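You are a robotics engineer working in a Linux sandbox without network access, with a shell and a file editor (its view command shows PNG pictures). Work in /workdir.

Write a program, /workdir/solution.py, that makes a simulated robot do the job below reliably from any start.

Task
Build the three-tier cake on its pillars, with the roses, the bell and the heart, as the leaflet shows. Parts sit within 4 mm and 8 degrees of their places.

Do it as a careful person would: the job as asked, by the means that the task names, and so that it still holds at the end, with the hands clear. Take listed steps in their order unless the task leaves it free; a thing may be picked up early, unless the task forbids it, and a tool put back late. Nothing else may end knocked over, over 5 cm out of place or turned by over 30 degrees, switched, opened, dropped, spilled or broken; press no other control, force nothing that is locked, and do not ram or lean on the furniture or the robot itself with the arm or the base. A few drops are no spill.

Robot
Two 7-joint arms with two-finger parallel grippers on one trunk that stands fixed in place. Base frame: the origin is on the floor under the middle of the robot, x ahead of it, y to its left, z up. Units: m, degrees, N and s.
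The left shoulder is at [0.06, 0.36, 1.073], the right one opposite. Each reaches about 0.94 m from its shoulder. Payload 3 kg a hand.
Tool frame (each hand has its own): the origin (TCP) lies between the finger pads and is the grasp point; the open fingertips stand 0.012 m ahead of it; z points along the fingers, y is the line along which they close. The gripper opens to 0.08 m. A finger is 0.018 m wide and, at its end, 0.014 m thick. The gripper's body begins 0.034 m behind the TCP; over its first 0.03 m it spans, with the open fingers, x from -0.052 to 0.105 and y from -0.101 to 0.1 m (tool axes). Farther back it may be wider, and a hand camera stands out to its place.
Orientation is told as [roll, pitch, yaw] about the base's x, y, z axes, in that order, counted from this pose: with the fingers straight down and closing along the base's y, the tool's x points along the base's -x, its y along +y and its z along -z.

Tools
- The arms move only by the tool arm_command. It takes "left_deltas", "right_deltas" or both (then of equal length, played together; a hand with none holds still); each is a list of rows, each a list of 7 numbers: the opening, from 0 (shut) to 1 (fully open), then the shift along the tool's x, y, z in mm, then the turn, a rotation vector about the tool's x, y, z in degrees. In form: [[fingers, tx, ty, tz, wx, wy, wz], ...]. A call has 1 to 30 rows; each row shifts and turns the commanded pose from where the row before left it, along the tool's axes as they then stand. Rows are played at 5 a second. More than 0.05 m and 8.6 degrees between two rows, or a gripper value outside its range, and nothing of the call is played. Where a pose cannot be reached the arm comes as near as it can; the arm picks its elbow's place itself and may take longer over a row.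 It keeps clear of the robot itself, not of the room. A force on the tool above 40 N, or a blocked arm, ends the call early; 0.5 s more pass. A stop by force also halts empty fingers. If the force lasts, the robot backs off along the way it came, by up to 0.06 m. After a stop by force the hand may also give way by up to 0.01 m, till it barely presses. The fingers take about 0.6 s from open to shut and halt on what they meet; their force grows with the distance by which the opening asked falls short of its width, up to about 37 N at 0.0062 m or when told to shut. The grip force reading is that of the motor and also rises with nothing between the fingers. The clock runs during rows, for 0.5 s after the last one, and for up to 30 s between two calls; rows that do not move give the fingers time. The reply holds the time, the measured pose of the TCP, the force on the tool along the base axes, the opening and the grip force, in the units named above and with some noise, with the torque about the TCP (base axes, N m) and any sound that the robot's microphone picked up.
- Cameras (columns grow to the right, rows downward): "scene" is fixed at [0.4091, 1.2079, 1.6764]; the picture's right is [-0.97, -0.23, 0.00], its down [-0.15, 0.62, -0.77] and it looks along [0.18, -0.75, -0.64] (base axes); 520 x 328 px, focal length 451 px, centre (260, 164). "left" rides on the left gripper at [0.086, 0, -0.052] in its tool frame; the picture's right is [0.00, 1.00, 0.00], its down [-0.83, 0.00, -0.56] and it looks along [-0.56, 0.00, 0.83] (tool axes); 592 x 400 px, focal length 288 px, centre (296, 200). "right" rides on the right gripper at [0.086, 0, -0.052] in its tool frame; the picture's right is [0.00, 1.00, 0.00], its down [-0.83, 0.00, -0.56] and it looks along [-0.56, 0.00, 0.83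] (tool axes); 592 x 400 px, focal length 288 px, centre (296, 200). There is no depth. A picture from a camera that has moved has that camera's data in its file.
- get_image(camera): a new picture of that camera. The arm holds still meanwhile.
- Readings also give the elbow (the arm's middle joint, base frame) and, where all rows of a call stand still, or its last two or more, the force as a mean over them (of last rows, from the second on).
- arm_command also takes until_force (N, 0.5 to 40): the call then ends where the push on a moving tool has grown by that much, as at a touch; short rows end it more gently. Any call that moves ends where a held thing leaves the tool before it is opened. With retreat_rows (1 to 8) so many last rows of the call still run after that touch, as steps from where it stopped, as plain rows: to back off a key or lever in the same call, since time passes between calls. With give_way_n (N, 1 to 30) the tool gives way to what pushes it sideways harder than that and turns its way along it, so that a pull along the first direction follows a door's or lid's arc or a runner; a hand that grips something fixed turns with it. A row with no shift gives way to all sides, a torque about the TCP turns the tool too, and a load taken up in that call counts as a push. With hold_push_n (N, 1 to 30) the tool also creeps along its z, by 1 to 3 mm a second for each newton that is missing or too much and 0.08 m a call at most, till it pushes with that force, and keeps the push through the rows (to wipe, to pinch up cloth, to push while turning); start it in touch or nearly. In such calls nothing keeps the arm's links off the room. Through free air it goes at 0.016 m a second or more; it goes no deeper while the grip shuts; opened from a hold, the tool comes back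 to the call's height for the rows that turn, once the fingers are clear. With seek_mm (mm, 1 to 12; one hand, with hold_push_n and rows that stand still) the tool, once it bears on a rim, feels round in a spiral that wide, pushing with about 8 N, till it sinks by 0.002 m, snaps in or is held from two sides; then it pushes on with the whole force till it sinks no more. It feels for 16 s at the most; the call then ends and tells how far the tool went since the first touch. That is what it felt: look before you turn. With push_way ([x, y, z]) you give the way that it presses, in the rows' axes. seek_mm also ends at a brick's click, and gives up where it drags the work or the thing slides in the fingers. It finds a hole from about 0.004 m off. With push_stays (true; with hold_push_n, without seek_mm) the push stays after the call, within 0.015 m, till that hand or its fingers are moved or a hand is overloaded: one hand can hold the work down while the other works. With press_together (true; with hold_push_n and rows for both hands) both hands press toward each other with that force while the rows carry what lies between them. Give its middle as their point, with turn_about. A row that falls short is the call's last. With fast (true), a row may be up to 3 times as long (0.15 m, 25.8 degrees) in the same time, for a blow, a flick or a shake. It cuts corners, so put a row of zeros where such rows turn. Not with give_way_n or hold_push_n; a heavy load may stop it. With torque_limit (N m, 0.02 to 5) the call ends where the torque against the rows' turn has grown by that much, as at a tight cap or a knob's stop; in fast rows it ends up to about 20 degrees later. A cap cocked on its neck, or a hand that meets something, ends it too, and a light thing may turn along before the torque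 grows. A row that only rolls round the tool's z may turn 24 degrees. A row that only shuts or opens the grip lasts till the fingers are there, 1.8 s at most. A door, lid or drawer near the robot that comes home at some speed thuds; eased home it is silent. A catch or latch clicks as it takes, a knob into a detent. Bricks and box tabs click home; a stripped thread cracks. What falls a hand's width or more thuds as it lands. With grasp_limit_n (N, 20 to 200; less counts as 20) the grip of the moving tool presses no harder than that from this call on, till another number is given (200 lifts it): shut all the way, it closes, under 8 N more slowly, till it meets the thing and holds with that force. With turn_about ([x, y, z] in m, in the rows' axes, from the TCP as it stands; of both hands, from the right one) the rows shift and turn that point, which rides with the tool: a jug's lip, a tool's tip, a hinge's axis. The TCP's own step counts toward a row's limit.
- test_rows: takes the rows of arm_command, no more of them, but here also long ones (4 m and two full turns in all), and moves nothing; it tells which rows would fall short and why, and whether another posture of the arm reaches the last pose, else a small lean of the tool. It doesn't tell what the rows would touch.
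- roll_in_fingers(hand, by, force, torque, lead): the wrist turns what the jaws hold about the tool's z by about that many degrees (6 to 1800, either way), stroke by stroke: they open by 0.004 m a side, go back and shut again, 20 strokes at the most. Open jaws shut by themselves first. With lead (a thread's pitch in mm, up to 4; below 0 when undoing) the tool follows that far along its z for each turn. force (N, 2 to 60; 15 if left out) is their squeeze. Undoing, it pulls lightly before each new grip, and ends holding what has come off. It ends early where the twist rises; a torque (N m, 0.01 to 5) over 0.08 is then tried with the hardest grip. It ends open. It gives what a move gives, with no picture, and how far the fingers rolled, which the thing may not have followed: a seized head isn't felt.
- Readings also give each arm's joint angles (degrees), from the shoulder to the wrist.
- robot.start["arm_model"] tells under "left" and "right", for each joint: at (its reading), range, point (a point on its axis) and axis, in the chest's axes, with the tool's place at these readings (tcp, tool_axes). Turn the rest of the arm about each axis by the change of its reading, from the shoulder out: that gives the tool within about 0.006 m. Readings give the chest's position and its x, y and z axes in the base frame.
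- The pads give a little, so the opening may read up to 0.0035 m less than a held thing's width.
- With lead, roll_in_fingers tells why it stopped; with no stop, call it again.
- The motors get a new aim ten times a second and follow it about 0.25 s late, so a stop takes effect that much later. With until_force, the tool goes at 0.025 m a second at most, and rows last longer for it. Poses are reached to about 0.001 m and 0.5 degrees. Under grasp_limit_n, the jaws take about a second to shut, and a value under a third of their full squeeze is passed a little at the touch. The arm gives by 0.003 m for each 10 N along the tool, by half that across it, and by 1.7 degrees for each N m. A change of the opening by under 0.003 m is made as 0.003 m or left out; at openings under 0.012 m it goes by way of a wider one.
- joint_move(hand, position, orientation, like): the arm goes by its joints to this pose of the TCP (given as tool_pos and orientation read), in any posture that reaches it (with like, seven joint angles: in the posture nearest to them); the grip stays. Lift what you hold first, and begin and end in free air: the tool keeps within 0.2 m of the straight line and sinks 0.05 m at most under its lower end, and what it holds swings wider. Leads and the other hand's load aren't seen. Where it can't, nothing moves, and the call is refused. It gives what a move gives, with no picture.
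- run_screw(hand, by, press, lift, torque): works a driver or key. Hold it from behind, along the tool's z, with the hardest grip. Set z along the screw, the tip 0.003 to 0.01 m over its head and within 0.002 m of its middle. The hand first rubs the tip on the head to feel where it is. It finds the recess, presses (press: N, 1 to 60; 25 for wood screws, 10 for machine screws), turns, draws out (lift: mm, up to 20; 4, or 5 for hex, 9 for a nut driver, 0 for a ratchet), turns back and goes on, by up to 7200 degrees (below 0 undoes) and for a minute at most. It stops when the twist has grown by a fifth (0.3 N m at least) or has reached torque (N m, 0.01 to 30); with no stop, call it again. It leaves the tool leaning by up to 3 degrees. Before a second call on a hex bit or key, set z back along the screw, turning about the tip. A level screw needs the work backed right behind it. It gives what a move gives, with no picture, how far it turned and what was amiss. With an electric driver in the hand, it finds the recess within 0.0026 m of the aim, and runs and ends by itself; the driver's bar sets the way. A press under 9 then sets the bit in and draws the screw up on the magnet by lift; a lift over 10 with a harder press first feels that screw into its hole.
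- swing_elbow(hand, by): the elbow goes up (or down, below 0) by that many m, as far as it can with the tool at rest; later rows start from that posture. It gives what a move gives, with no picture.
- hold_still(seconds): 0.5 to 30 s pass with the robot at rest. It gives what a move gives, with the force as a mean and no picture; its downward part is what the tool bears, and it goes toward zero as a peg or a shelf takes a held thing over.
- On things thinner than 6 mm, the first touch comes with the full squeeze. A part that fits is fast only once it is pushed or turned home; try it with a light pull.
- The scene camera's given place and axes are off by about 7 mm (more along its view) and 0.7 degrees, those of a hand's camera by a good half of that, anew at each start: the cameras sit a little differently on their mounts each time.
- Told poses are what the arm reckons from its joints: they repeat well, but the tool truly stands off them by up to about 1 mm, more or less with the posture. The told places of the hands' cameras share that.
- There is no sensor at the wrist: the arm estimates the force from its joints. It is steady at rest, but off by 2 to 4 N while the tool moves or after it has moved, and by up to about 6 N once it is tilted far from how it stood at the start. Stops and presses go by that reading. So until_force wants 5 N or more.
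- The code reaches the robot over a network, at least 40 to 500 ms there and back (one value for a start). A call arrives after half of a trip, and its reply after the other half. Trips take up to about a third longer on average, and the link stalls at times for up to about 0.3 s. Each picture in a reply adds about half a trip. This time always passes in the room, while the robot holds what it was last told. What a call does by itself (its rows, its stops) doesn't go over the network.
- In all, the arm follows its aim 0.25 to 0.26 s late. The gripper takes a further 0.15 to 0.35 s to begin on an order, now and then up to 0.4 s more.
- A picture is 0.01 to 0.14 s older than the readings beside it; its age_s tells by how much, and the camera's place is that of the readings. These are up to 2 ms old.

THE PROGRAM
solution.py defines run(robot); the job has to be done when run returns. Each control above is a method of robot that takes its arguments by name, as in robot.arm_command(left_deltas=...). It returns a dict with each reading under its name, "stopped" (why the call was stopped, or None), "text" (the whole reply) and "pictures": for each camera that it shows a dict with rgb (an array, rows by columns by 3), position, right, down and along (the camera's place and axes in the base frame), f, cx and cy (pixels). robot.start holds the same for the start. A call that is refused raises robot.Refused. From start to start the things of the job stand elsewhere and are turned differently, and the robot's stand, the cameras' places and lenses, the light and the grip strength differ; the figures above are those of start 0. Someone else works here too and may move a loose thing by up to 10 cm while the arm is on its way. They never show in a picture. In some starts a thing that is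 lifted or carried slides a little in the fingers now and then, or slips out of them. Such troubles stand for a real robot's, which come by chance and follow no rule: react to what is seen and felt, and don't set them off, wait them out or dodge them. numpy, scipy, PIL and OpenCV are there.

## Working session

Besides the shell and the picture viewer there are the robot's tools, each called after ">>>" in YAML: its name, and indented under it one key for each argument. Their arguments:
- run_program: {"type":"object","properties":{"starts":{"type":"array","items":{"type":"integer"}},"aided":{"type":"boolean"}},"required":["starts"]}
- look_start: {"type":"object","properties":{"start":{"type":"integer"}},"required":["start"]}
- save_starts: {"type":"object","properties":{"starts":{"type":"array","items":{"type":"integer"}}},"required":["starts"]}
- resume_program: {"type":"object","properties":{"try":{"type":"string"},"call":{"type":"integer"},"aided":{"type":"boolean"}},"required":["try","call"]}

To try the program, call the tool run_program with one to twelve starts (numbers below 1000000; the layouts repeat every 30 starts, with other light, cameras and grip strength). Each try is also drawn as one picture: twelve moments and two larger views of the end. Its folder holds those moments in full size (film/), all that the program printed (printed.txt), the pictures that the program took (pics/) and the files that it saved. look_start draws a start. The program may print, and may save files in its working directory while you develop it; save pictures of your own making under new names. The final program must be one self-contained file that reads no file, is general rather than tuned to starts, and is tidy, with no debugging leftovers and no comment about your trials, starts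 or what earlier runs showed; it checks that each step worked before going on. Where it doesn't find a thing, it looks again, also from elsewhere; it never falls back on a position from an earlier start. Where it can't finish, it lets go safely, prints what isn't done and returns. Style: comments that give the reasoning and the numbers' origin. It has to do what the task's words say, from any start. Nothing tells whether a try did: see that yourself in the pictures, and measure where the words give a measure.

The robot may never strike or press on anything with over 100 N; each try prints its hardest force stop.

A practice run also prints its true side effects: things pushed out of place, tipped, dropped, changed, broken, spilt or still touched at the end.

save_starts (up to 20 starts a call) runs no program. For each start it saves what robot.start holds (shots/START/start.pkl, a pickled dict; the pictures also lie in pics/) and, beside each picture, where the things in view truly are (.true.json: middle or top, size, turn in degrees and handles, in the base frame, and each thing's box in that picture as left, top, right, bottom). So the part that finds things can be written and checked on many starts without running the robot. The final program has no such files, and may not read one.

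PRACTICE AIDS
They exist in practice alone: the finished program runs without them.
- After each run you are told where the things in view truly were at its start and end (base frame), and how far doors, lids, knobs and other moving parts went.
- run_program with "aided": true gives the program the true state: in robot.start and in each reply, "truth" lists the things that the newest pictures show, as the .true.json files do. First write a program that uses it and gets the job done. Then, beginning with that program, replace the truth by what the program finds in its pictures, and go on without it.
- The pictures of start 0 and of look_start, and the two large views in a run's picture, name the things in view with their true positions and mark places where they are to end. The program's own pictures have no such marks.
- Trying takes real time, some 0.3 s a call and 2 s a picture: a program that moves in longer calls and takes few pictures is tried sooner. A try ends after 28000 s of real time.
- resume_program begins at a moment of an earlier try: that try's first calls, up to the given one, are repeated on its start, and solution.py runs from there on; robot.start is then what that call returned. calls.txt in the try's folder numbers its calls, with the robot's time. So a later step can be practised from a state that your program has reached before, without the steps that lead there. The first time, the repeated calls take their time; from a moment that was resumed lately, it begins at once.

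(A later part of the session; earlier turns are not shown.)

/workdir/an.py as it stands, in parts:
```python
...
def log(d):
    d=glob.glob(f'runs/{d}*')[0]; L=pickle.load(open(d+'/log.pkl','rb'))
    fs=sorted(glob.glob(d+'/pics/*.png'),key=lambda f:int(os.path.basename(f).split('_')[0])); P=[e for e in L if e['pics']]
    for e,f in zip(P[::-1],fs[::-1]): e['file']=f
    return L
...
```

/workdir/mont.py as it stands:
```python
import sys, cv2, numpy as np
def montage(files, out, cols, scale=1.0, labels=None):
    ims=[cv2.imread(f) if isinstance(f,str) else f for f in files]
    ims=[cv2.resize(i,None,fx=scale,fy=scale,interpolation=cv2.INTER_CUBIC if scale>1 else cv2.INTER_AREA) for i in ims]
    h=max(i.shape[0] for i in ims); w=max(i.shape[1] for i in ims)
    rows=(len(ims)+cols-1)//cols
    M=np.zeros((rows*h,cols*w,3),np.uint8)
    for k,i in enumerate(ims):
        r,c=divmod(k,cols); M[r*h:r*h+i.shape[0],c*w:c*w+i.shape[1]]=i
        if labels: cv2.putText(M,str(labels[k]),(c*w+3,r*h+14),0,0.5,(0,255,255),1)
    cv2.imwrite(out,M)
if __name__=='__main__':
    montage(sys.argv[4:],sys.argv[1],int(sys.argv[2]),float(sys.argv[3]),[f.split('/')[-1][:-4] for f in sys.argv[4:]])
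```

```bash
cd /workdir && cat > t17.py <<'E'
import sys
from an import *
from collections import Counter
C=Counter(); F=[]
for d in sys.argv[1:]:
    L=log(d); run=[]
    for i,e in enumerate(L):
        if e['stack'][0]=='feel' and e['stack'][1]=='insert': run.append(e)
        elif run:
            base=L[i-len(run)-1]; z0=base['left_tool_pos'][2]; f0=np.array(base['left_force'])
            if len(run)==2 and not any(r['stopped'] for r in run): F.append([np.array(r['left_force'])-f0 for r in run]+[np.array(base['left_tool_pos'])*0+[0,0,(run[0]['left_tool_pos'][2]-z0)*1000]])
            else: print(d[4:],run[0]['n'],run[0]['loc']['part'][:9],' | '.join(f"{(r['left_tool_pos'][2]-z0)*1000:.1f}{'S' if r['stopped'] else ''} {np.round(r['left_force']-f0).astype(int)}" for r in run))
            run=[]
        if e['stack'][0]=='feel' and e['stack'][1]!='insert': C[e['stack'][1],bool(e['stopped'])]+=1
F=np.array(F); print(len(F),C); print(np.percentile(F[:,0],[0,5,50,95,100],axis=0).T,np.percentile(F[:,1],[0,5,50,95,100],axis=0).T,np.percentile(F[:,2,2],[0,50,100]))
E
python3 t17.py 033_start{0,3,10,12,14,16,17,19,20,25}
```

```text
start10 49 bell -4.8S [ 1  1 -2] | -5.3S [ 1  1 -1]
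start10 56 bell -8.0 [1 0 1] | -11.3S [ 1  0 -1] | -11.3S [ 1  0 -1]
start12 78 large ros -4.3S [ 1  0 -1] | -8.4 [ 1 -4  2] | -19.9 [-1 -5  2]
start14 51 bell -6.1S [ 1 -1  0] | -8.6 [-1 -3  2] | -12.6S [ 0 -2 -2] | -19.9 [ 0 -1  1]
start14 103 large ros -7.8S [-1  0  1] | -7.9S [-1  1  0]
start14 110 large ros -7.6S [1 0 1] | -9.6 [1 1 1] | -20.3 [0 0 2]
start14 388 short pil -7.5S [1 1 1] | -11.1 [0 1 2] | -20.8 [0 0 2]
start16 48 bell -3.6S [0 2 0] | -3.6S [0 2 1]
start16 54 bell -3.2S [-2  1  2] | -7.7S [-1  1  0] | -8.0 [-3  1  8] | -17.4S [ 0 -2  2] | -18.3 [-4  0 10]
start16 74 large ros -5.0S [0 1 0] | -5.4S [-1  1  0]
start16 80 large ros -5.6S [-1  2  1] | -6.9S [0 3 0]
start16 87 large ros -2.5S [1 0 1] | -6.2S [ 0 -2  4] | -5.7S [ 1 -2  1]
start16 94 large ros -5.7 [2 0 2] | -17.3S [1 1 1] | -17.7S [0 0 1] | -19.3 [0 1 6]
start20 52 bell -5.8S [0 1 0] | -10.3 [-2  2  2] | -20.6 [-1  3  1]
start20 118 large ros -6.8S [ 0  0 -1] | -8.8S [1 2 0] | -9.0 [0 6 2] | -16.7S [ 0  3 -1] | -21.3 [0 2 0]
143 Counter({('grasp', False): 164, ('move_tray', False): 25, ('move_tray', True): 8, ('put_foam_back', False): 7})
[[-2.8  -1.49  0.    1.7   2.8 ]
 [-2.5  -1.5  -0.3   1.5   1.9 ]
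 [-2.6  -0.99  0.3   1.89  2.7 ]] [[-3.1  -1.59  0.3   1.69  3.1 ]
 [-2.9  -1.98 -0.2   1.4   2.9 ]
 [-2.3  -0.98  0.5   1.99  3.1 ]] [-12.3 -10.   -8. ]
```

```bash
cd /workdir && wc -l src/*.py && cat src/a_base.py && cat build.py && cat ed.py
```

```text
  145 src/a_base.py
  235 src/b_see.py
  237 src/c_move.py
  466 src/d_job.py
   57 src/z_dev.py
 1140 total
"""Builds the three-tier pillar cake in the order of the leaflet.

The left hand sets all small parts and its camera does all measuring. A tier is too soft to be
squeezed, so both hands carry it on their open fingers. The foam with the parts and the tray with
the tiers stand partly out of reach: they are drawn nearer first and put back at the end.

Lengths are in m and angles in degrees. The sizes are those of the kit's parts; where the things
stand is found in the pictures.
"""
from collections import namedtuple
from itertools import combinations

import cv2
import numpy as np
from scipy.ndimage import map_coordinates
from scipy.optimize import least_squares
from scipy.spatial.transform import Rotation

UP = np.array([0.0, 0.0, 1.0])

# ---- The robot, from its description ----
FINGERS_DOWN = np.diag([-1.0, 1.0, -1.0])    # the tool's axes at orientation [0, 0, 0]
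CAMERA_AT = np.array([0.086, 0.0, -0.052])   # a hand's camera, in the tool's frame
FULL_OPENING = 0.08
SHOULDER = {'left': np.array([0.06, 0.36]), 'right': np.array([0.06, -0.36])}
UPRIGHT_REACH = 0.775                        # from a shoulder with the fingers down, 25 mm to spare
RIGHT_PARK = np.array([0.35, -0.45, 1.1])    # out of the left hand's way
RIGHT_READY = np.array([0.4, -0.1, 1.05])    # in free air before the table
OVERHANG_MARGIN = 0.06                       # a slab's middle stays this far behind the table's edge

# ---- The kit ----
SMALL, LARGE, PINK, YELLOW = range(4)        # marks in a picture: 6 mm hole, 11 mm hole, roses


def hole_pattern(pillar, rose, colour, middle):
    """Rows of (x, y, mark) on a tier's top: the holes, far ones first, and the roses in them."""
    holes = [(x * pillar, y * pillar, LARGE) for x in (1, -1) for y in (1, -1)]
    holes += [(x * rose, y * rose, SMALL) for x, y in ((1, 0), (0, 1), (0, -1), (-1, 0))]
    return np.array(holes + [(*hole[:2], colour) for hole in holes[4:]] + [(0, 0, SMALL)] * middle)


BOTTOM_HOLES = hole_pattern(0.036, 0.072, PINK, True)
MIDDLE_HOLES = hole_pattern(0.0235, 0.0475, YELLOW, False)
BOTTOM_HEIGHT = 0.0665                       # from the table to the icing on top
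BOARD_RADIUS = 0.12                          # the board under the bottom tier

# An upper tier: its height from feet to top, its plate's radius, where it stands on the tray, how
# far its feet stand over the tier below, and the room between its plate and the roses down there.
# Then, for the left and the right hand: their pitch and how far their pads go in under the rim at
# the riser, which stops the fingertips, and their pitch while carrying.
Tier = namedtuple('Tier', 'name height plate on_tray storey room pitch inside carrying')
MIDDLE = Tier('middle tier', 0.0525, 0.078, (-0.0532, 0.0408), 0.0352, 0.0208, (40, 40), (0.005, 0.005), 40)
TOP = Tier('top tier', 0.0485, 0.053, (0.0815, -0.0595), 0.0305, 0.0195, (41, 47), (0.003, 0.004), 26)
FEET = 0.007                                 # sockets under a plate, which take the pillars' pegs
PLATE = 0.003                                # its thickness
PEG = 0.0062
RISER = 0.028                                # a tier's feet over the table while it is on the tray
TRAY_HALF = np.array([0.1496, 0.1345])
TRAY_RIM = 0.012

FOAM_HALF = np.array([0.15, 0.12])
FOAM_HEIGHT = 0.02
FOAM_DEPTH = 0.016                           # of a stem in the foam
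COLUMNS = (0.093, 0.031, -0.031, -0.093)

# A small part: its places in the foam, the hole that it takes, its width in the fingers, and,
# measured up from its tip, where it is gripped, where its top is and how deep it goes into a tier.
Part = namedtuple('Part', 'name slots hole width grip top depth')
LARGE_ROSE = Part('large rose', [(-0.116, y) for y in COLUMNS], SMALL, 0.030, 0.035, 0.043, 0.0225)
SMALL_ROSE = Part('small rose', [(-0.0587, y) for y in COLUMNS], SMALL, 0.022, 0.034, 0.040, 0.022)
BELL = Part('bell', [(-0.0007, 0.062)], SMALL, 0.0245, 0.032, 0.049, 0.0225)
HEART = Part('heart', [(-0.0007, -0.062)], SMALL, 0.006, 0.054, 0.073, 0.022)
SHORT_PILLAR = Part('short pillar', [(0.0572, y) for y in COLUMNS], LARGE, 0.017, 0.058, 0.072, 0.036)
LONG_PILLAR = Part('long pillar', [(0.1173, y) for y in COLUMNS], LARGE, 0.020, 0.074, 0.091, 0.0505)
PARTS = (LARGE_ROSE, SMALL_ROSE, BELL, HEART, SHORT_PILLAR, LONG_PILLAR)
SLOTS = np.array([(*slot, part.hole) for part in PARTS for slot in part.slots])
# Each slot shows either as a hole or, in the roses' rows, as a rose.
FOAM_MARKS = np.vstack([SLOTS, [(*slot, PINK) for slot in LARGE_ROSE.slots],
                        [(*slot, YELLOW) for slot in SMALL_ROSE.slots]])
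ROSE_MIDDLE = {PINK: 0.0335, YELLOW: 0.031}  # the middle of a rose's head over its tip


class Trouble(Exception):
    """A step did not work."""


# ---------------------------------------------------------------- geometry

def spin(axis, angle):
    return Rotation.from_euler(axis, angle, degrees=True).as_matrix()


def heading(angle):
    return spin('z', angle)[:, 0]


def upright(yaw, lean=0.0):
    """Tool axes with the fingers down, leaning forward (away from the camera) by `lean`."""
    return spin('z', yaw) @ FINGERS_DOWN @ spin('y', -lean)


def slanted(towards, pitch):
    """Tool axes with the camera on top and the fingers pointing `pitch` below level."""
    return upright(towards + 180, pitch - 90)


def wrapped(angle, period=360.0):
    return (angle + period / 2) % period - period / 2


def flat(vector):
    """A vector's level length."""
    return float(np.hypot(vector[0], vector[1]))


def at_height(point, z):
    return np.array([point[0], point[1], z])


class Place:
    """A level frame; calling it turns an offset in that frame into a point in the base frame."""

    def __init__(self, at, yaw):
        self.at, self.yaw = np.array(at, float), float(yaw)

    def __call__(self, x=0.0, y=0.0, z=0.0):
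        return self.at + spin('z', self.yaw) @ [x, y, z]

    def points(self, offsets):
        return self.at + np.asarray(offsets)[:, :2] @ spin('z', self.yaw)[:, :2].T

    def local(self, point):
        return spin('z', -self.yaw) @ (point - self.at)

    def raised(self, by):
        return Place(self.at + by * UP, self.yaw)

    def towards(self, other, share):
        return Place(self.at + share * (other.at - self.at), self.yaw + share * (other.yaw - self.yaw))

    def gap(self, half, centre):
        """The distance from a rectangle of these half sizes, lying here, to a point."""
        return flat(np.maximum(np.abs(self.local(centre)[:2]) - half, 0))


"""build.py [final | last=N | resume=DIR:stepindex]"""
import sys,pickle,numpy as np
a=dict(x.split('=') if '=' in x else (x,1) for x in sys.argv[1:])
s=''.join(open(f'src/{n}.py').read() for n in ('a_base','b_see','c_move','d_job'))
open('core.py','w').write(s)
if 'final' not in a:
    res=None
    if 'resume' in a:
        d,k=a['resume'].split(':'); k=int(k); log=pickle.load(open(f'runs/{d}/log.pkl','rb'))
        names=list(dict.fromkeys(e['state']['step'] for e in log))
        i=[e['state']['step'] for e in log].index(names[k]); res=(k+int(a.get('off',0)),log[i]['state']); print('resume at call',log[i]['n']-1,names[k])
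    s+=f"\nfrom numpy import array\n_RESUME={res!r}\n_LAST={a.get('last')}\n"+open('src/z_dev.py').read()
open('solution.py','w').write(s); compile(s,'s','exec')
A,B,C,D,Z=[f'/workdir/src/{n}.py' for n in ('a_base','b_see','c_move','d_job','z_dev')]
def sub(f,a,b):
    s=open(f).read(); assert s.count(a)==1,(s.count(a),a); open(f,'w').write(s.replace(a,b))
def between(f,a,b,new):
    s=open(f).read(); assert s.count(a)==1,(s.count(a),a); i=s.index(a); j=s.index(b,i+1) if b else len(s); open(f,'w').write(s[:i]+new+s[j:])
```

```bash
cd /workdir && cat src/b_see.py
```

```text
# ---------------------------------------------------------------- seeing

class View:
    """A picture with its camera, corrected by `mount`: shift, rotation vector and focal factor."""

    def __init__(self, picture, mount):
        self.picture, self.rgb = picture, picture['rgb']
        u, _, vt = np.linalg.svd(np.array([picture[k] for k in ('right', 'down', 'along')]).T)
        self.at = np.array(picture['position']) + u @ vt @ mount[:3]
        self.axes = u @ vt @ Rotation.from_rotvec(mount[3:6]).as_matrix()
        self.focal = picture['f'] * (1 + mount[6])
        self.middle = np.array([picture['cx'], picture['cy']]) - 0.5    # pixel centres are whole

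    def pixels(self, points):
        seen = (points - self.at) @ self.axes
        return seen[..., :2] / np.maximum(seen[..., 2:], 1e-4) * self.focal + self.middle

    def shows(self, points, margin=3):
        pixels = self.pixels(points)
        return ((pixels > margin) & (pixels < np.array(self.rgb.shape[1::-1]) - margin)).all(-1)

    def to_level(self, points, z):
        """Slides points along their lines of sight to the height z."""
        sight = points - self.at
        return self.at + sight * (z - self.at[2]) / sight[..., 2:]

    def sample(self, image, points):
        pixels = self.pixels(points)
        return map_coordinates(image, [pixels[..., 1], pixels[..., 0]], order=1, mode='nearest')

    def plan(self, image, place, half, cell):
        """The image as if seen from straight above, on the level square about `place`.

        Rows run along the place's x. Also gives each cell's point; unseen cells are black.
        """
        steps = np.arange(-round(half / cell), round(half / cell) + 1) * cell
        grid = place.at + steps[:, None, None] * heading(place.yaw) \
            + steps[None, :, None] * heading(place.yaw + 90)
        pixels = np.clip(self.pixels(grid), -10, 1e4).astype(np.float32)
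        return cv2.remap(image, pixels[..., 0], pixels[..., 1], cv2.INTER_LINEAR), grid

    def brightness(self):
        return self.rgb.astype(np.float32).mean(2)

    def colour(self, mark):
        """Where the picture is pink, yellow or (for None) blue, in any of the light's casts."""
        soft = cv2.GaussianBlur(self.rgb.astype(np.float32), (0, 0), 0.7)
        hue, saturation, value = cv2.split(cv2.cvtColor(soft, cv2.COLOR_RGB2HSV))
        middle, spread, least = {PINK: (345, 25, 0.25), YELLOW: (45, 22, 0.45), None: (208, 22, 0.2)}[mark]
        return ((abs(wrapped(hue - middle)) < spread) & (saturation > least) & (value > 14)).astype(np.float32)


def blobs(mask, grid, smallest, largest):
    """The centres and radii of the roundish patches in a plan's mask."""
    cell = flat(grid[1, 0] - grid[0, 0])
    count, labels, stats, _ = cv2.connectedComponentsWithStats(mask.astype(np.uint8))
    for label in range(1, count):
        left, top, width, height, area = stats[label]
        radius = cell * np.sqrt(area / np.pi)
        if smallest < radius < largest and area > 0.45 * max(width, height) ** 2:
            box = np.s_[top:top + height, left:left + width]
            yield grid[box][labels[box] == label].mean(0), radius


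def trace_rim(view, brightness, centre, radius):
    """Fits a circle to a dark patch's rim. None unless that is round, as an unhidden hole's is."""
    angles = np.radians(np.arange(0, 360, 12))
    spokes = np.c_[np.cos(angles), np.sin(angles), 0 * angles]
    pixel = np.linalg.norm(centre - view.at) / view.focal
    terms = np.c_[spokes[:, :2], np.ones(len(spokes))]
    for _ in range(3):
        band = 0.0007 + 2 * pixel
        radii = np.linspace(max(radius - band, 0.3 * radius), radius + band, 40)
        rise = np.diff(view.sample(brightness, centre + spokes[:, None] * radii[:, None]), axis=1)
        weight = np.maximum(rise, 0) ** 2 + 1e-9
        rim = weight @ (radii[1:] + radii[:-1]) / 2 / weight.sum(1)
        fit = np.linalg.lstsq(terms, rim, rcond=None)[0]
        centre, radius = centre + [fit[0], fit[1], 0], fit[2]
    if np.std(terms @ fit - rim) < 0.0001 + 0.25 * pixel and view.shows(centre + spokes * radius).all():
        return centre, radius
    return None


def find_holes(view, around, half):
    """Rows of (x, y, z, mark, radius) for the holes in a level surface through `around`."""
    brightness = view.brightness()
    plan, grid = view.plan(brightness, Place(around, 0), half, 0.0006)
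    # Closing over 17 mm fills the holes but keeps the soft, wide shadows of the hand.
    ground = cv2.morphologyEx(cv2.GaussianBlur(plan, (0, 0), 1), cv2.MORPH_CLOSE, np.ones((29, 29)))
    holes = []
    for centre, radius in blobs((plan < 0.7 * ground) & (ground > 45), grid, 0.0015, 0.008):
        rim = trace_rim(view, brightness, centre, radius)
        if rim and 0.002 < rim[1] < 0.007:
            holes.append((*rim[0], SMALL if rim[1] < 0.0042 else LARGE, rim[1]))
    return np.array(holes).reshape(-1, 5)


def find_roses(view, around, half):
    """Rows like those of find_holes for the heads of roses whose tips are at the height of `around`."""
    roses = []
    for mark, part in ((PINK, LARGE_ROSE), (YELLOW, SMALL_ROSE)):
        plan, grid = view.plan(view.colour(mark), Place(around + UP * ROSE_MIDDLE[mark], 0), half, 0.0008)
        solid = cv2.morphologyEx((plan > 0.5).astype(np.uint8), cv2.MORPH_CLOSE, np.ones((5, 5)))
        for centre, radius in blobs(solid, grid, 0.42 * part.width, 0.68 * part.width):
            if view.shows(Place(centre, 0).points(radius * np.r_[np.eye(2), -np.eye(2)]), 0).all():
                roses.append((*centre, mark, radius))
    return np.array(roses).reshape(-1, 5)


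Match = namedtuple('Match', 'place seen known error')


def matches(marks, pattern, z, slack):
    """Every way to lay the pattern on two or more of the marks, those with the most marks first."""
    seen, known = marks[:, 0] + 1j * marks[:, 1], pattern[:, 0] + 1j * pattern[:, 1]
    alike = marks[:, 3, None] == pattern[:, 2]
    spans = known[None] - known[:, None]
    found = {}
    for i, j in combinations(range(len(seen)), 2):
        span = seen[j] - seen[i]
        fitting = np.outer(alike[i], alike[j]) & (abs(abs(spans) - abs(span)) < slack) & (spans != 0)
        for a, b in np.argwhere(fitting):
            laid = (known - (known[a] + known[b]) / 2) * np.exp(1j * np.angle(span / spans[a, b]))
            pairs = np.argwhere(alike & (abs(laid + (seen[i] + seen[j]) / 2 - seen[:, None]) < slack))
            found[pairs.tobytes()] = pairs.T
    result = []
    for which, whose in found.values():
        p, q = seen[which], known[whose]
        turn = np.exp(1j * np.angle(np.vdot(q - q.mean(), p - p.mean())))
        centre = p.mean() - turn * q.mean()
        place = Place([centre.real, centre.imag, z], np.angle(turn, deg=True))
        result.append(Match(place, marks[which, :3], pattern[whose], np.std(centre + turn * q - p)))
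    return sorted(result, key=lambda match: (-len(match.seen), match.error))


def match_tier(view, pattern, near, half, least, roses=False):
    """The tier's marks in a view. They repeat every 90 degrees: takes the turn nearest to `near`."""
    marks = find_holes(view, near.at, half)
    if roses:
        marks = np.vstack([marks, find_roses(view, near.at - UP * LARGE_ROSE.depth, half)])
    for match in matches(marks, pattern, near.at[2], 0.004):
        match.place.yaw = near.yaw + wrapped(match.place.yaw - near.yaw)
        if len(match.seen) >= least and abs(match.place.yaw - near.yaw) <= 45:
            return match
    return None


def tier_in_space(view, match):
    """The place of a tier's top and its upward axis, from the perspective of its holes alone."""
    pixels = view.pixels(match.seen)

    def misfit(guess):
        axes = Rotation.from_euler('zxy', guess[3:], degrees=True).as_matrix()
        points = guess[:3] / 1000 + match.known[:, :2] @ axes[:, :2].T
        return np.r_[(view.pixels(points) - pixels).ravel(), 0.03 * guess[4:]]    # near level

    fit = least_squares(misfit, np.r_[match.place.at * 1000, match.place.yaw, 0, 0]).x
    return Place(fit[:3] / 1000, fit[3]), Rotation.from_euler('zxy', fit[3:], degrees=True).apply(UP)


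def calibrate(sightings, bottom):
    """The camera's mount and the bottom tier's place that explain the holes in all views best."""
    def misfit(guess):
        place = Place(guess[7:10], np.degrees(guess[10]))
        errors = [(View(view.picture, guess[:7]).pixels(place.points(match.known))
                   - view.pixels(match.seen)).ravel() for view, match in sightings]
        # A hand's camera is told to sit within about 4 mm and 0.4 degrees; 0.4 px is the noise.
        return np.concatenate(errors + [0.4 * guess[:7] / ([0.004] * 3 + [0.007] * 3 + [0.005])])

    fit = least_squares(misfit, np.r_[np.zeros(7), bottom.at, np.radians(bottom.yaw)], x_scale=0.01)
    return fit.x[:7], Place(fit.x[7:10], np.degrees(fit.x[10])), np.sqrt(np.mean(fit.fun ** 2))


def match_foam(view, near, half):
    """The foam's place from its roses and empty holes, or None."""
    marks = np.vstack([find_holes(view, near.at, half), find_roses(view, near.at - UP * FOAM_DEPTH, half)])
    blue = view.colour(None)
    # The marks lie on an even grid, so a match may be off by a row or a column. The right one has
    # blue just inside the foam's outline and none well outside it.
    square = np.array([(x, y) for x in np.linspace(-1, 1, 9) for y in np.linspace(-1, 1, 9)])
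    square = square[abs(square).max(1) == 1]
    best, found = 0, None
    for match in matches(marks, FOAM_MARKS, near.at[2], 0.0035)[:40]:
        inside, outside = (match.place.points(square * (FOAM_HALF + rim)) for rim in (-0.012, 0.03))
        agree = view.sample(blue, inside)[view.shows(inside)].sum() \
            - view.sample(blue, outside)[view.shows(outside)].sum()
        if len(match.seen) >= 5 and agree >= 8 and len(match.seen) + agree > best:
            best, found = len(match.seen) + agree, match
    return found


def find_table_edge(view, near):
    """The x of the table's front edge, where the grey top gives way to the dark floor, or None."""
    plan, grid = view.plan(view.brightness(), Place(near, 0), 0.12, 0.001)
    strip = plan[:, 80:160]
    level = np.log(np.median(strip, axis=1) + 1)
    seen = (strip > 0).all(1)
    drops = [(np.median(level[i + 4:i + 24]) - np.median(level[i - 24:i - 4]), i)
             for i in range(24, len(level) - 24) if seen[i - 24:i + 24].all()]
    if not drops or max(drops)[0] < 0.35:
        return None
    rows = np.array([i for drop, i in drops if drop > 0.8 * max(drops)[0]])
    return grid[rows[np.argmax(level[rows + 1] - level[rows - 1])], 0, 0]


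def find_tray(view, near, reach, turn):
    """The tray's place within `reach` and `turn` of `near`, by the bright line of its rim, or None."""
    brightness = np.log(view.brightness() + 10)

    def best(around, yaw, reach, cell):
        plan, grid = view.plan(brightness, Place(around, yaw), TRAY_HALF[0] + reach + 0.01, cell)
        middle, spread = len(plan) // 2, round(reach / cell)
        sides = np.round((TRAY_HALF - 0.0013) / cell).astype(int)    # the wall is 2.6 mm thick
        score = []
        for axis in (0, 1):
            image = plan if axis == 0 else plan.T
            # A line that is brighter than what lies 4 mm to both sides of it.
            beside = np.maximum(*(np.roll(image, way * round(0.004 / cell), 0) for way in (1, -1)))
            line = cv2.blur(np.clip(image - beside, 0, 0.3), (2 * sides[1 - axis] - round(0.02 / cell) | 1, 1))
            for way in (1, -1):
                side = np.roll(line, way * sides[axis], 0)[(slice(middle - spread, middle + spread + 1),) * 2]
                score.append(side if axis == 0 else side.T)
        total = np.sqrt(np.maximum(score, 0)).mean(0) ** 2    # four faint sides beat one bright one
        i, j = np.unravel_index(np.argmax(total), total.shape)
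        return total[i, j], yaw, grid[middle - spread + i, middle - spread + j]

    def search(around, yaws, reach, cell):
        return max((best(around, yaw, reach, cell) for yaw in yaws), key=lambda found: found[0])

    _, yaw, centre = search(near.at, near.yaw + np.arange(-turn, turn + 0.1, 1.0), reach, 0.002)
    score, yaw, centre = search(centre, yaw + np.arange(-1.2, 1.3, 0.2), 0.004, 0.001)
    find_tray.score = score
    return Place(centre, yaw) if score > 0.04 else None
```

```bash
cd /workdir && cat src/c_move.py
```

```text
# ---------------------------------------------------------------- moving

class Hand:
    """One arm. A pose is (point, axes); every move is reckoned from the measured pose, so that
    the same move made again takes out what the joints' friction left over."""

    def __init__(self, robot, name):
        self.robot, self.name = robot, name
        self.opening = FULL_OPENING
        self.read(robot.start)
        self.first_posture = robot.start[f'{name}_joint angles']

    def read(self, reply):
        self.at = np.array(reply[f'{self.name}_tool_pos'])
        self.axes = Rotation.from_euler('xyz', reply[f'{self.name}_orientation'], degrees=True) \
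            .as_matrix() @ FINGERS_DOWN
        self.width = reply[f'{self.name}_width']
        self.force = np.array(reply[f'{self.name}_force'])

    def yaw(self):
        """The turn about the vertical, within the wrist's range of about -210 to 150."""
        return wrapped(np.degrees(np.arctan2(-self.axes[0, 1], self.axes[1, 1])) + 30) - 30

    def rows(self, poses, step, turn=8.0, start=None):
        """Rows through the poses, each at most `step` long and turning by at most `turn`."""
        (at, axes), rows = start or (self.at, self.axes), []
        for point, goal in poses:
            rotation = Rotation.from_matrix(axes.T @ goal).as_rotvec(degrees=True)
            count = int(np.ceil(max(np.linalg.norm(point - at) / step, np.linalg.norm(rotation) / turn, 1)))
            for _ in range(count):
                shift = axes.T @ (point - at) * 1000 / count
                rows.append([float(v) for v in (self.opening / FULL_OPENING, *shift, *rotation / count)])
                axes = axes @ Rotation.from_rotvec(rotation / count, degrees=True).as_matrix()
            at = point
        return rows

    def play(self, rows, **options):
        """Returns why the rows were stopped, or None."""
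        for first in range(0, len(rows), 30):
            reply = self.robot.arm_command(**{f'{self.name}_deltas': rows[first:first + 30]}, **options)
            self.read(reply)
            if reply['stopped']:
                return reply['stopped']
        return None

    def is_at(self, pose, slack=0.006):
        turn = Rotation.from_matrix(self.axes.T @ pose[1]).magnitude()
        return np.linalg.norm(self.at - pose[0]) < slack and turn < np.radians(4)

    def move(self, *poses, step=0.04):
        stopped = self.play(self.rows(poses, step))
        if stopped or not self.is_at(poses[-1]):
            raise Trouble(f'the {self.name} hand did not get to {poses[-1][0].round(3)} ({stopped})')

    def slide(self, poses, step):
        """Moves with a thing that slides on the table. If that catches, goes on from where it is."""
        for _ in range(3):
            if not self.play(self.rows(poses, step)):
                break
            poses = poses[np.argmin([np.linalg.norm(pose[0] - self.at) for pose in poses]):]

    def shift(self, offset, step=0.04):
        self.move((self.at + offset, self.axes), step=step)

    def settle(self, pose):
        """Poses are only reached to about 1 mm; a second try takes out most of what is left."""
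        self.move(pose)
        if not self.is_at(pose, 0.0008):
            self.move(pose)

    def feel(self, pose, step, force=6):
        """Moves to the pose unless something is in the way; says whether it got there.

        The force is only estimated from the joints, so a stop counts once it comes again on the spot.
        """
        for _ in range(4):
            before = self.at
            if not self.play(self.rows([pose], step), until_force=force):
                return self.is_at(pose)
            if np.linalg.norm(self.at - before) < 0.0015 or np.linalg.norm(self.force) > 1.5 * force:
                break
        return self.is_at(pose, 0.002)

    def grip(self, opening, **options):
        self.opening = min(opening, FULL_OPENING)
        self.play([[self.opening / FULL_OPENING, 0, 0, 0, 0, 0, 0]], **options)

    def pinch(self, width):
        """Shuts on a thing with the gentlest grip there is. Under 6 mm the first touch would come
        with the full squeeze, so there the jaws are brought up in steps first."""
        if width < 0.01:
            self.play([[opening / FULL_OPENING, 0, 0, 0, 0, 0, 0] for opening in width + np.array(
                [0.01, 0.0055, 0.0055, 0.0015, 0.0015, 0.0015])], grasp_limit_n=20)
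        self.grip(0, grasp_limit_n=20)

    def swing(self, pose, posture):
        """Goes to the pose by the joints, into the posture nearest to the one given."""
        orientation = Rotation.from_matrix(pose[1] @ FINGERS_DOWN).as_euler('xyz', degrees=True)
        self.read(self.robot.joint_move(hand=self.name, position=pose[0].tolist(),
                                        orientation=orientation.tolist(), like=list(posture)))
        if not self.is_at(pose):
            raise Trouble(f'the {self.name} arm did not swing to {pose[0].round(3)}')


def reach(point):
    return flat(point[:2] - SHOULDER['left'])


def within_reach(point):
    """The point, drawn in to where the left hand can still point straight down."""
    return at_height(SHOULDER['left'] + (point[:2] - SHOULDER['left']) * min(1, UPRIGHT_REACH / reach(point)),
                     point[2])


def lean_for(*points):
    """Each degree of lean draws the wrist, 0.21 m behind the fingers, in by 3.7 mm."""
    return float(np.clip((max(map(reach, points)) - UPRIGHT_REACH) / 0.0037, 0, 18))


# How the hands hold a tier: the place of its feet; for each hand its pitch, how far its pads are in
# under the rim and how much higher it is; and how far both are drawn back along their fingers.
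Hold = namedtuple('Hold', 'at yaw pitch inside rise back')


class Cradle:
    """The open fingers of both hands under a tier's plate.

    The fingers must slant, or the hands would strike the tray. A plate whose rim lies on such
    slopes creeps off them, so they go in further, until its flat underside lies on the back corners
    of the four pads. That level stretch is 7.5 mm long. The rows follow on from the poses last asked
    for, since each correction would jog the tier.
    """
    CORNER = np.array([0.009, 0, -0.0065])    # of a pad, 18.5 mm long, in the tool's frame
    SNUG = 0.0055

    def __init__(self, hands, tier, turns, hold):
        self.hands, self.tier, self.turns, self.hold = hands, tier, turns, hold
        self.aims = self.poses(hold)

    def feet(self):
        return Place(self.hold.at, self.hold.yaw)

    def depth(self):
        """How far the fingertips reach below the plate."""
        return -(spin('y', self.tier.carrying) @ [0.012 - self.CORNER[2], 0, -0.018])[2]

    def poses(self, hold):
        rim = np.sqrt(self.tier.plate ** 2 - (FULL_OPENING / 2) ** 2)
        poses = []
        for turn, pitch, inside, rise in zip(self.turns, hold.pitch, hold.inside, hold.rise):
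            axes = slanted(hold.yaw + turn, pitch)
            corner = hold.at + (FEET + rise) * UP - (rim - inside) * heading(hold.yaw + turn)
            poses.append((corner - axes @ self.CORNER - hold.back * axes[:, 2], axes))
        return poses

    def play(self, steps):
        """Plays one row for each pair of poses. A tier that is set down ends a call early."""
        for _ in range(4):
            left, right = (hand.rows([pair[i] for pair in steps], 1, 180, self.aims[i])
                           for i, hand in enumerate(self.hands))
            reply = self.hands[0].robot.arm_command(left_deltas=left, right_deltas=right)
            for hand in self.hands:
                hand.read(reply)
            self.aims = [(hand.at, hand.axes) for hand in self.hands] if reply['stopped'] else steps[-1]
            if not reply['stopped'] or max(np.linalg.norm(hand.force) for hand in self.hands) > 20:
                break
            steps = steps[np.argmin([np.linalg.norm(pair[0][0] - self.aims[0][0]) for pair in steps]):]
        if not all(hand.is_at(pose) for hand, pose in zip(self.hands, steps[-1])):
            raise Trouble(f'the hands did not follow with the {self.tier.name} ({reply["stopped"]})')

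    def go(self, step, **changes):
        """Changes the hold. Each call gathers and loses speed softly; its longest row is `step`."""
        start, goal = self.hold, self.hold._replace(**changes)
        length = max(np.linalg.norm(there[0] - here[0] - 0.2 * share * (there[1] - here[1])[:, 2])
                     for there, here in zip(self.poses(goal), self.poses(start)) for share in (0, 1))
        count = int(np.pi / 2 * length / step) + 2    # the way of the fingers, or of the wrists
        calls = -(-count // 30)
        for call in range(calls):
            shares = (call + (1 - np.cos(np.linspace(0, np.pi, -(-count // calls) + 1)[1:])) / 2) / calls
            self.play([self.poses(Hold(*(a + share * np.subtract(b, a) for a, b in zip(start, goal))))
                       for share in shares])
        self.hold = goal


def plan_foam_drag(foam, cake, edge):
    """Which front rose to draw the foam by, and where to, so that the farthest pillar is nearest.

    A slab that is drawn by one point trails like a cart, with its axle about 0.14 m behind.
    """
    def plane(point):
        return complex(point[0], point[1])

    shifts = (np.arange(-0.25, 0.05, 0.004)[:, None] + 1j * np.arange(-0.1, 0.2, 0.004)).ravel()
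    room = min(0.015, foam.gap(FOAM_HALF, cake) - BOARD_RADIUS - 0.001)
    best = (np.inf, None, None)
    for slot in LARGE_ROSE.slots:
        start, arm = plane(foam(*slot)), -plane(slot) / abs(plane(slot))
        axle, allowed = start + 0.14 * arm * np.exp(1j * np.radians(foam.yaw)), True
        for share in np.linspace(0.05, 1, 20):
            grip = start + share * shifts
            axle = grip + 0.14 * (axle - grip) / abs(axle - grip)
            turn = (axle - grip) / 0.14 / arm
            centre = grip - turn * plane(slot)
            board = (plane(cake) - centre) / turn
            gap = np.hypot(*np.maximum(abs(np.array([board.real, board.imag])) - FOAM_HALF[:, None], 0))
            allowed &= (gap - BOARD_RADIUS > room) & (centre.real > edge + OVERHANG_MARGIN)
        far = abs(centre + turn * plane(LONG_PILLAR.slots[-1]) - plane(SHOULDER['left']))
        # The less it has to turn, the less the guess about the axle matters.
        cost = np.where(allowed, np.maximum(far, UPRIGHT_REACH + 0.025) + 0.1 * abs(np.angle(turn) - np.radians(foam.yaw))
                        + 0.05 * abs(shifts), np.inf)
        if cost.min() < best[0]:
            best = (cost.min(), slot, shifts[cost.argmin()])
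    if best[1] is None:
        raise Trouble('there is no room to draw the foam nearer')
    return best[1], np.array([best[2].real, best[2].imag, 0])


def plan_foam_push(start, home):
    """Places for the foam on its way home. It will go only about 15 degrees aside from the way it
    points, so it is steered like a cart. The leaflet stands close behind its old place, so its far
    corners stop short of that."""
    ahead, aside, _ = home.local(start.at) * -1
    bearing = np.degrees(np.arctan2(aside, max(ahead, 0.01)))
    steer = np.clip(bearing - np.clip(bearing, -15, 15), -20, 20)
    goal = Place(home(-0.008 - FOAM_HALF[1] * abs(np.sin(np.radians(steer / 2)))), home.yaw + steer / 2)
    way = [start.towards(goal, share) for share in np.linspace(0, 1, 13)]
    bend = 1.5 * (home.yaw + steer - (start.yaw + goal.yaw) / 2) * (steer != 0)
    return [Place(place.at, place.yaw + bend * np.sin(np.pi * i / 12)) for i, place in enumerate(way)]


def clear_of_cake(tray, cake):
    """The tray's place, shifted to the left until it is 10 mm from the cake's board."""
    while tray.gap(TRAY_HALF, cake) < BOARD_RADIUS + 0.01:
        tray = Place(tray.at + [0, 0.001, 0], tray.yaw)
    return tray
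```

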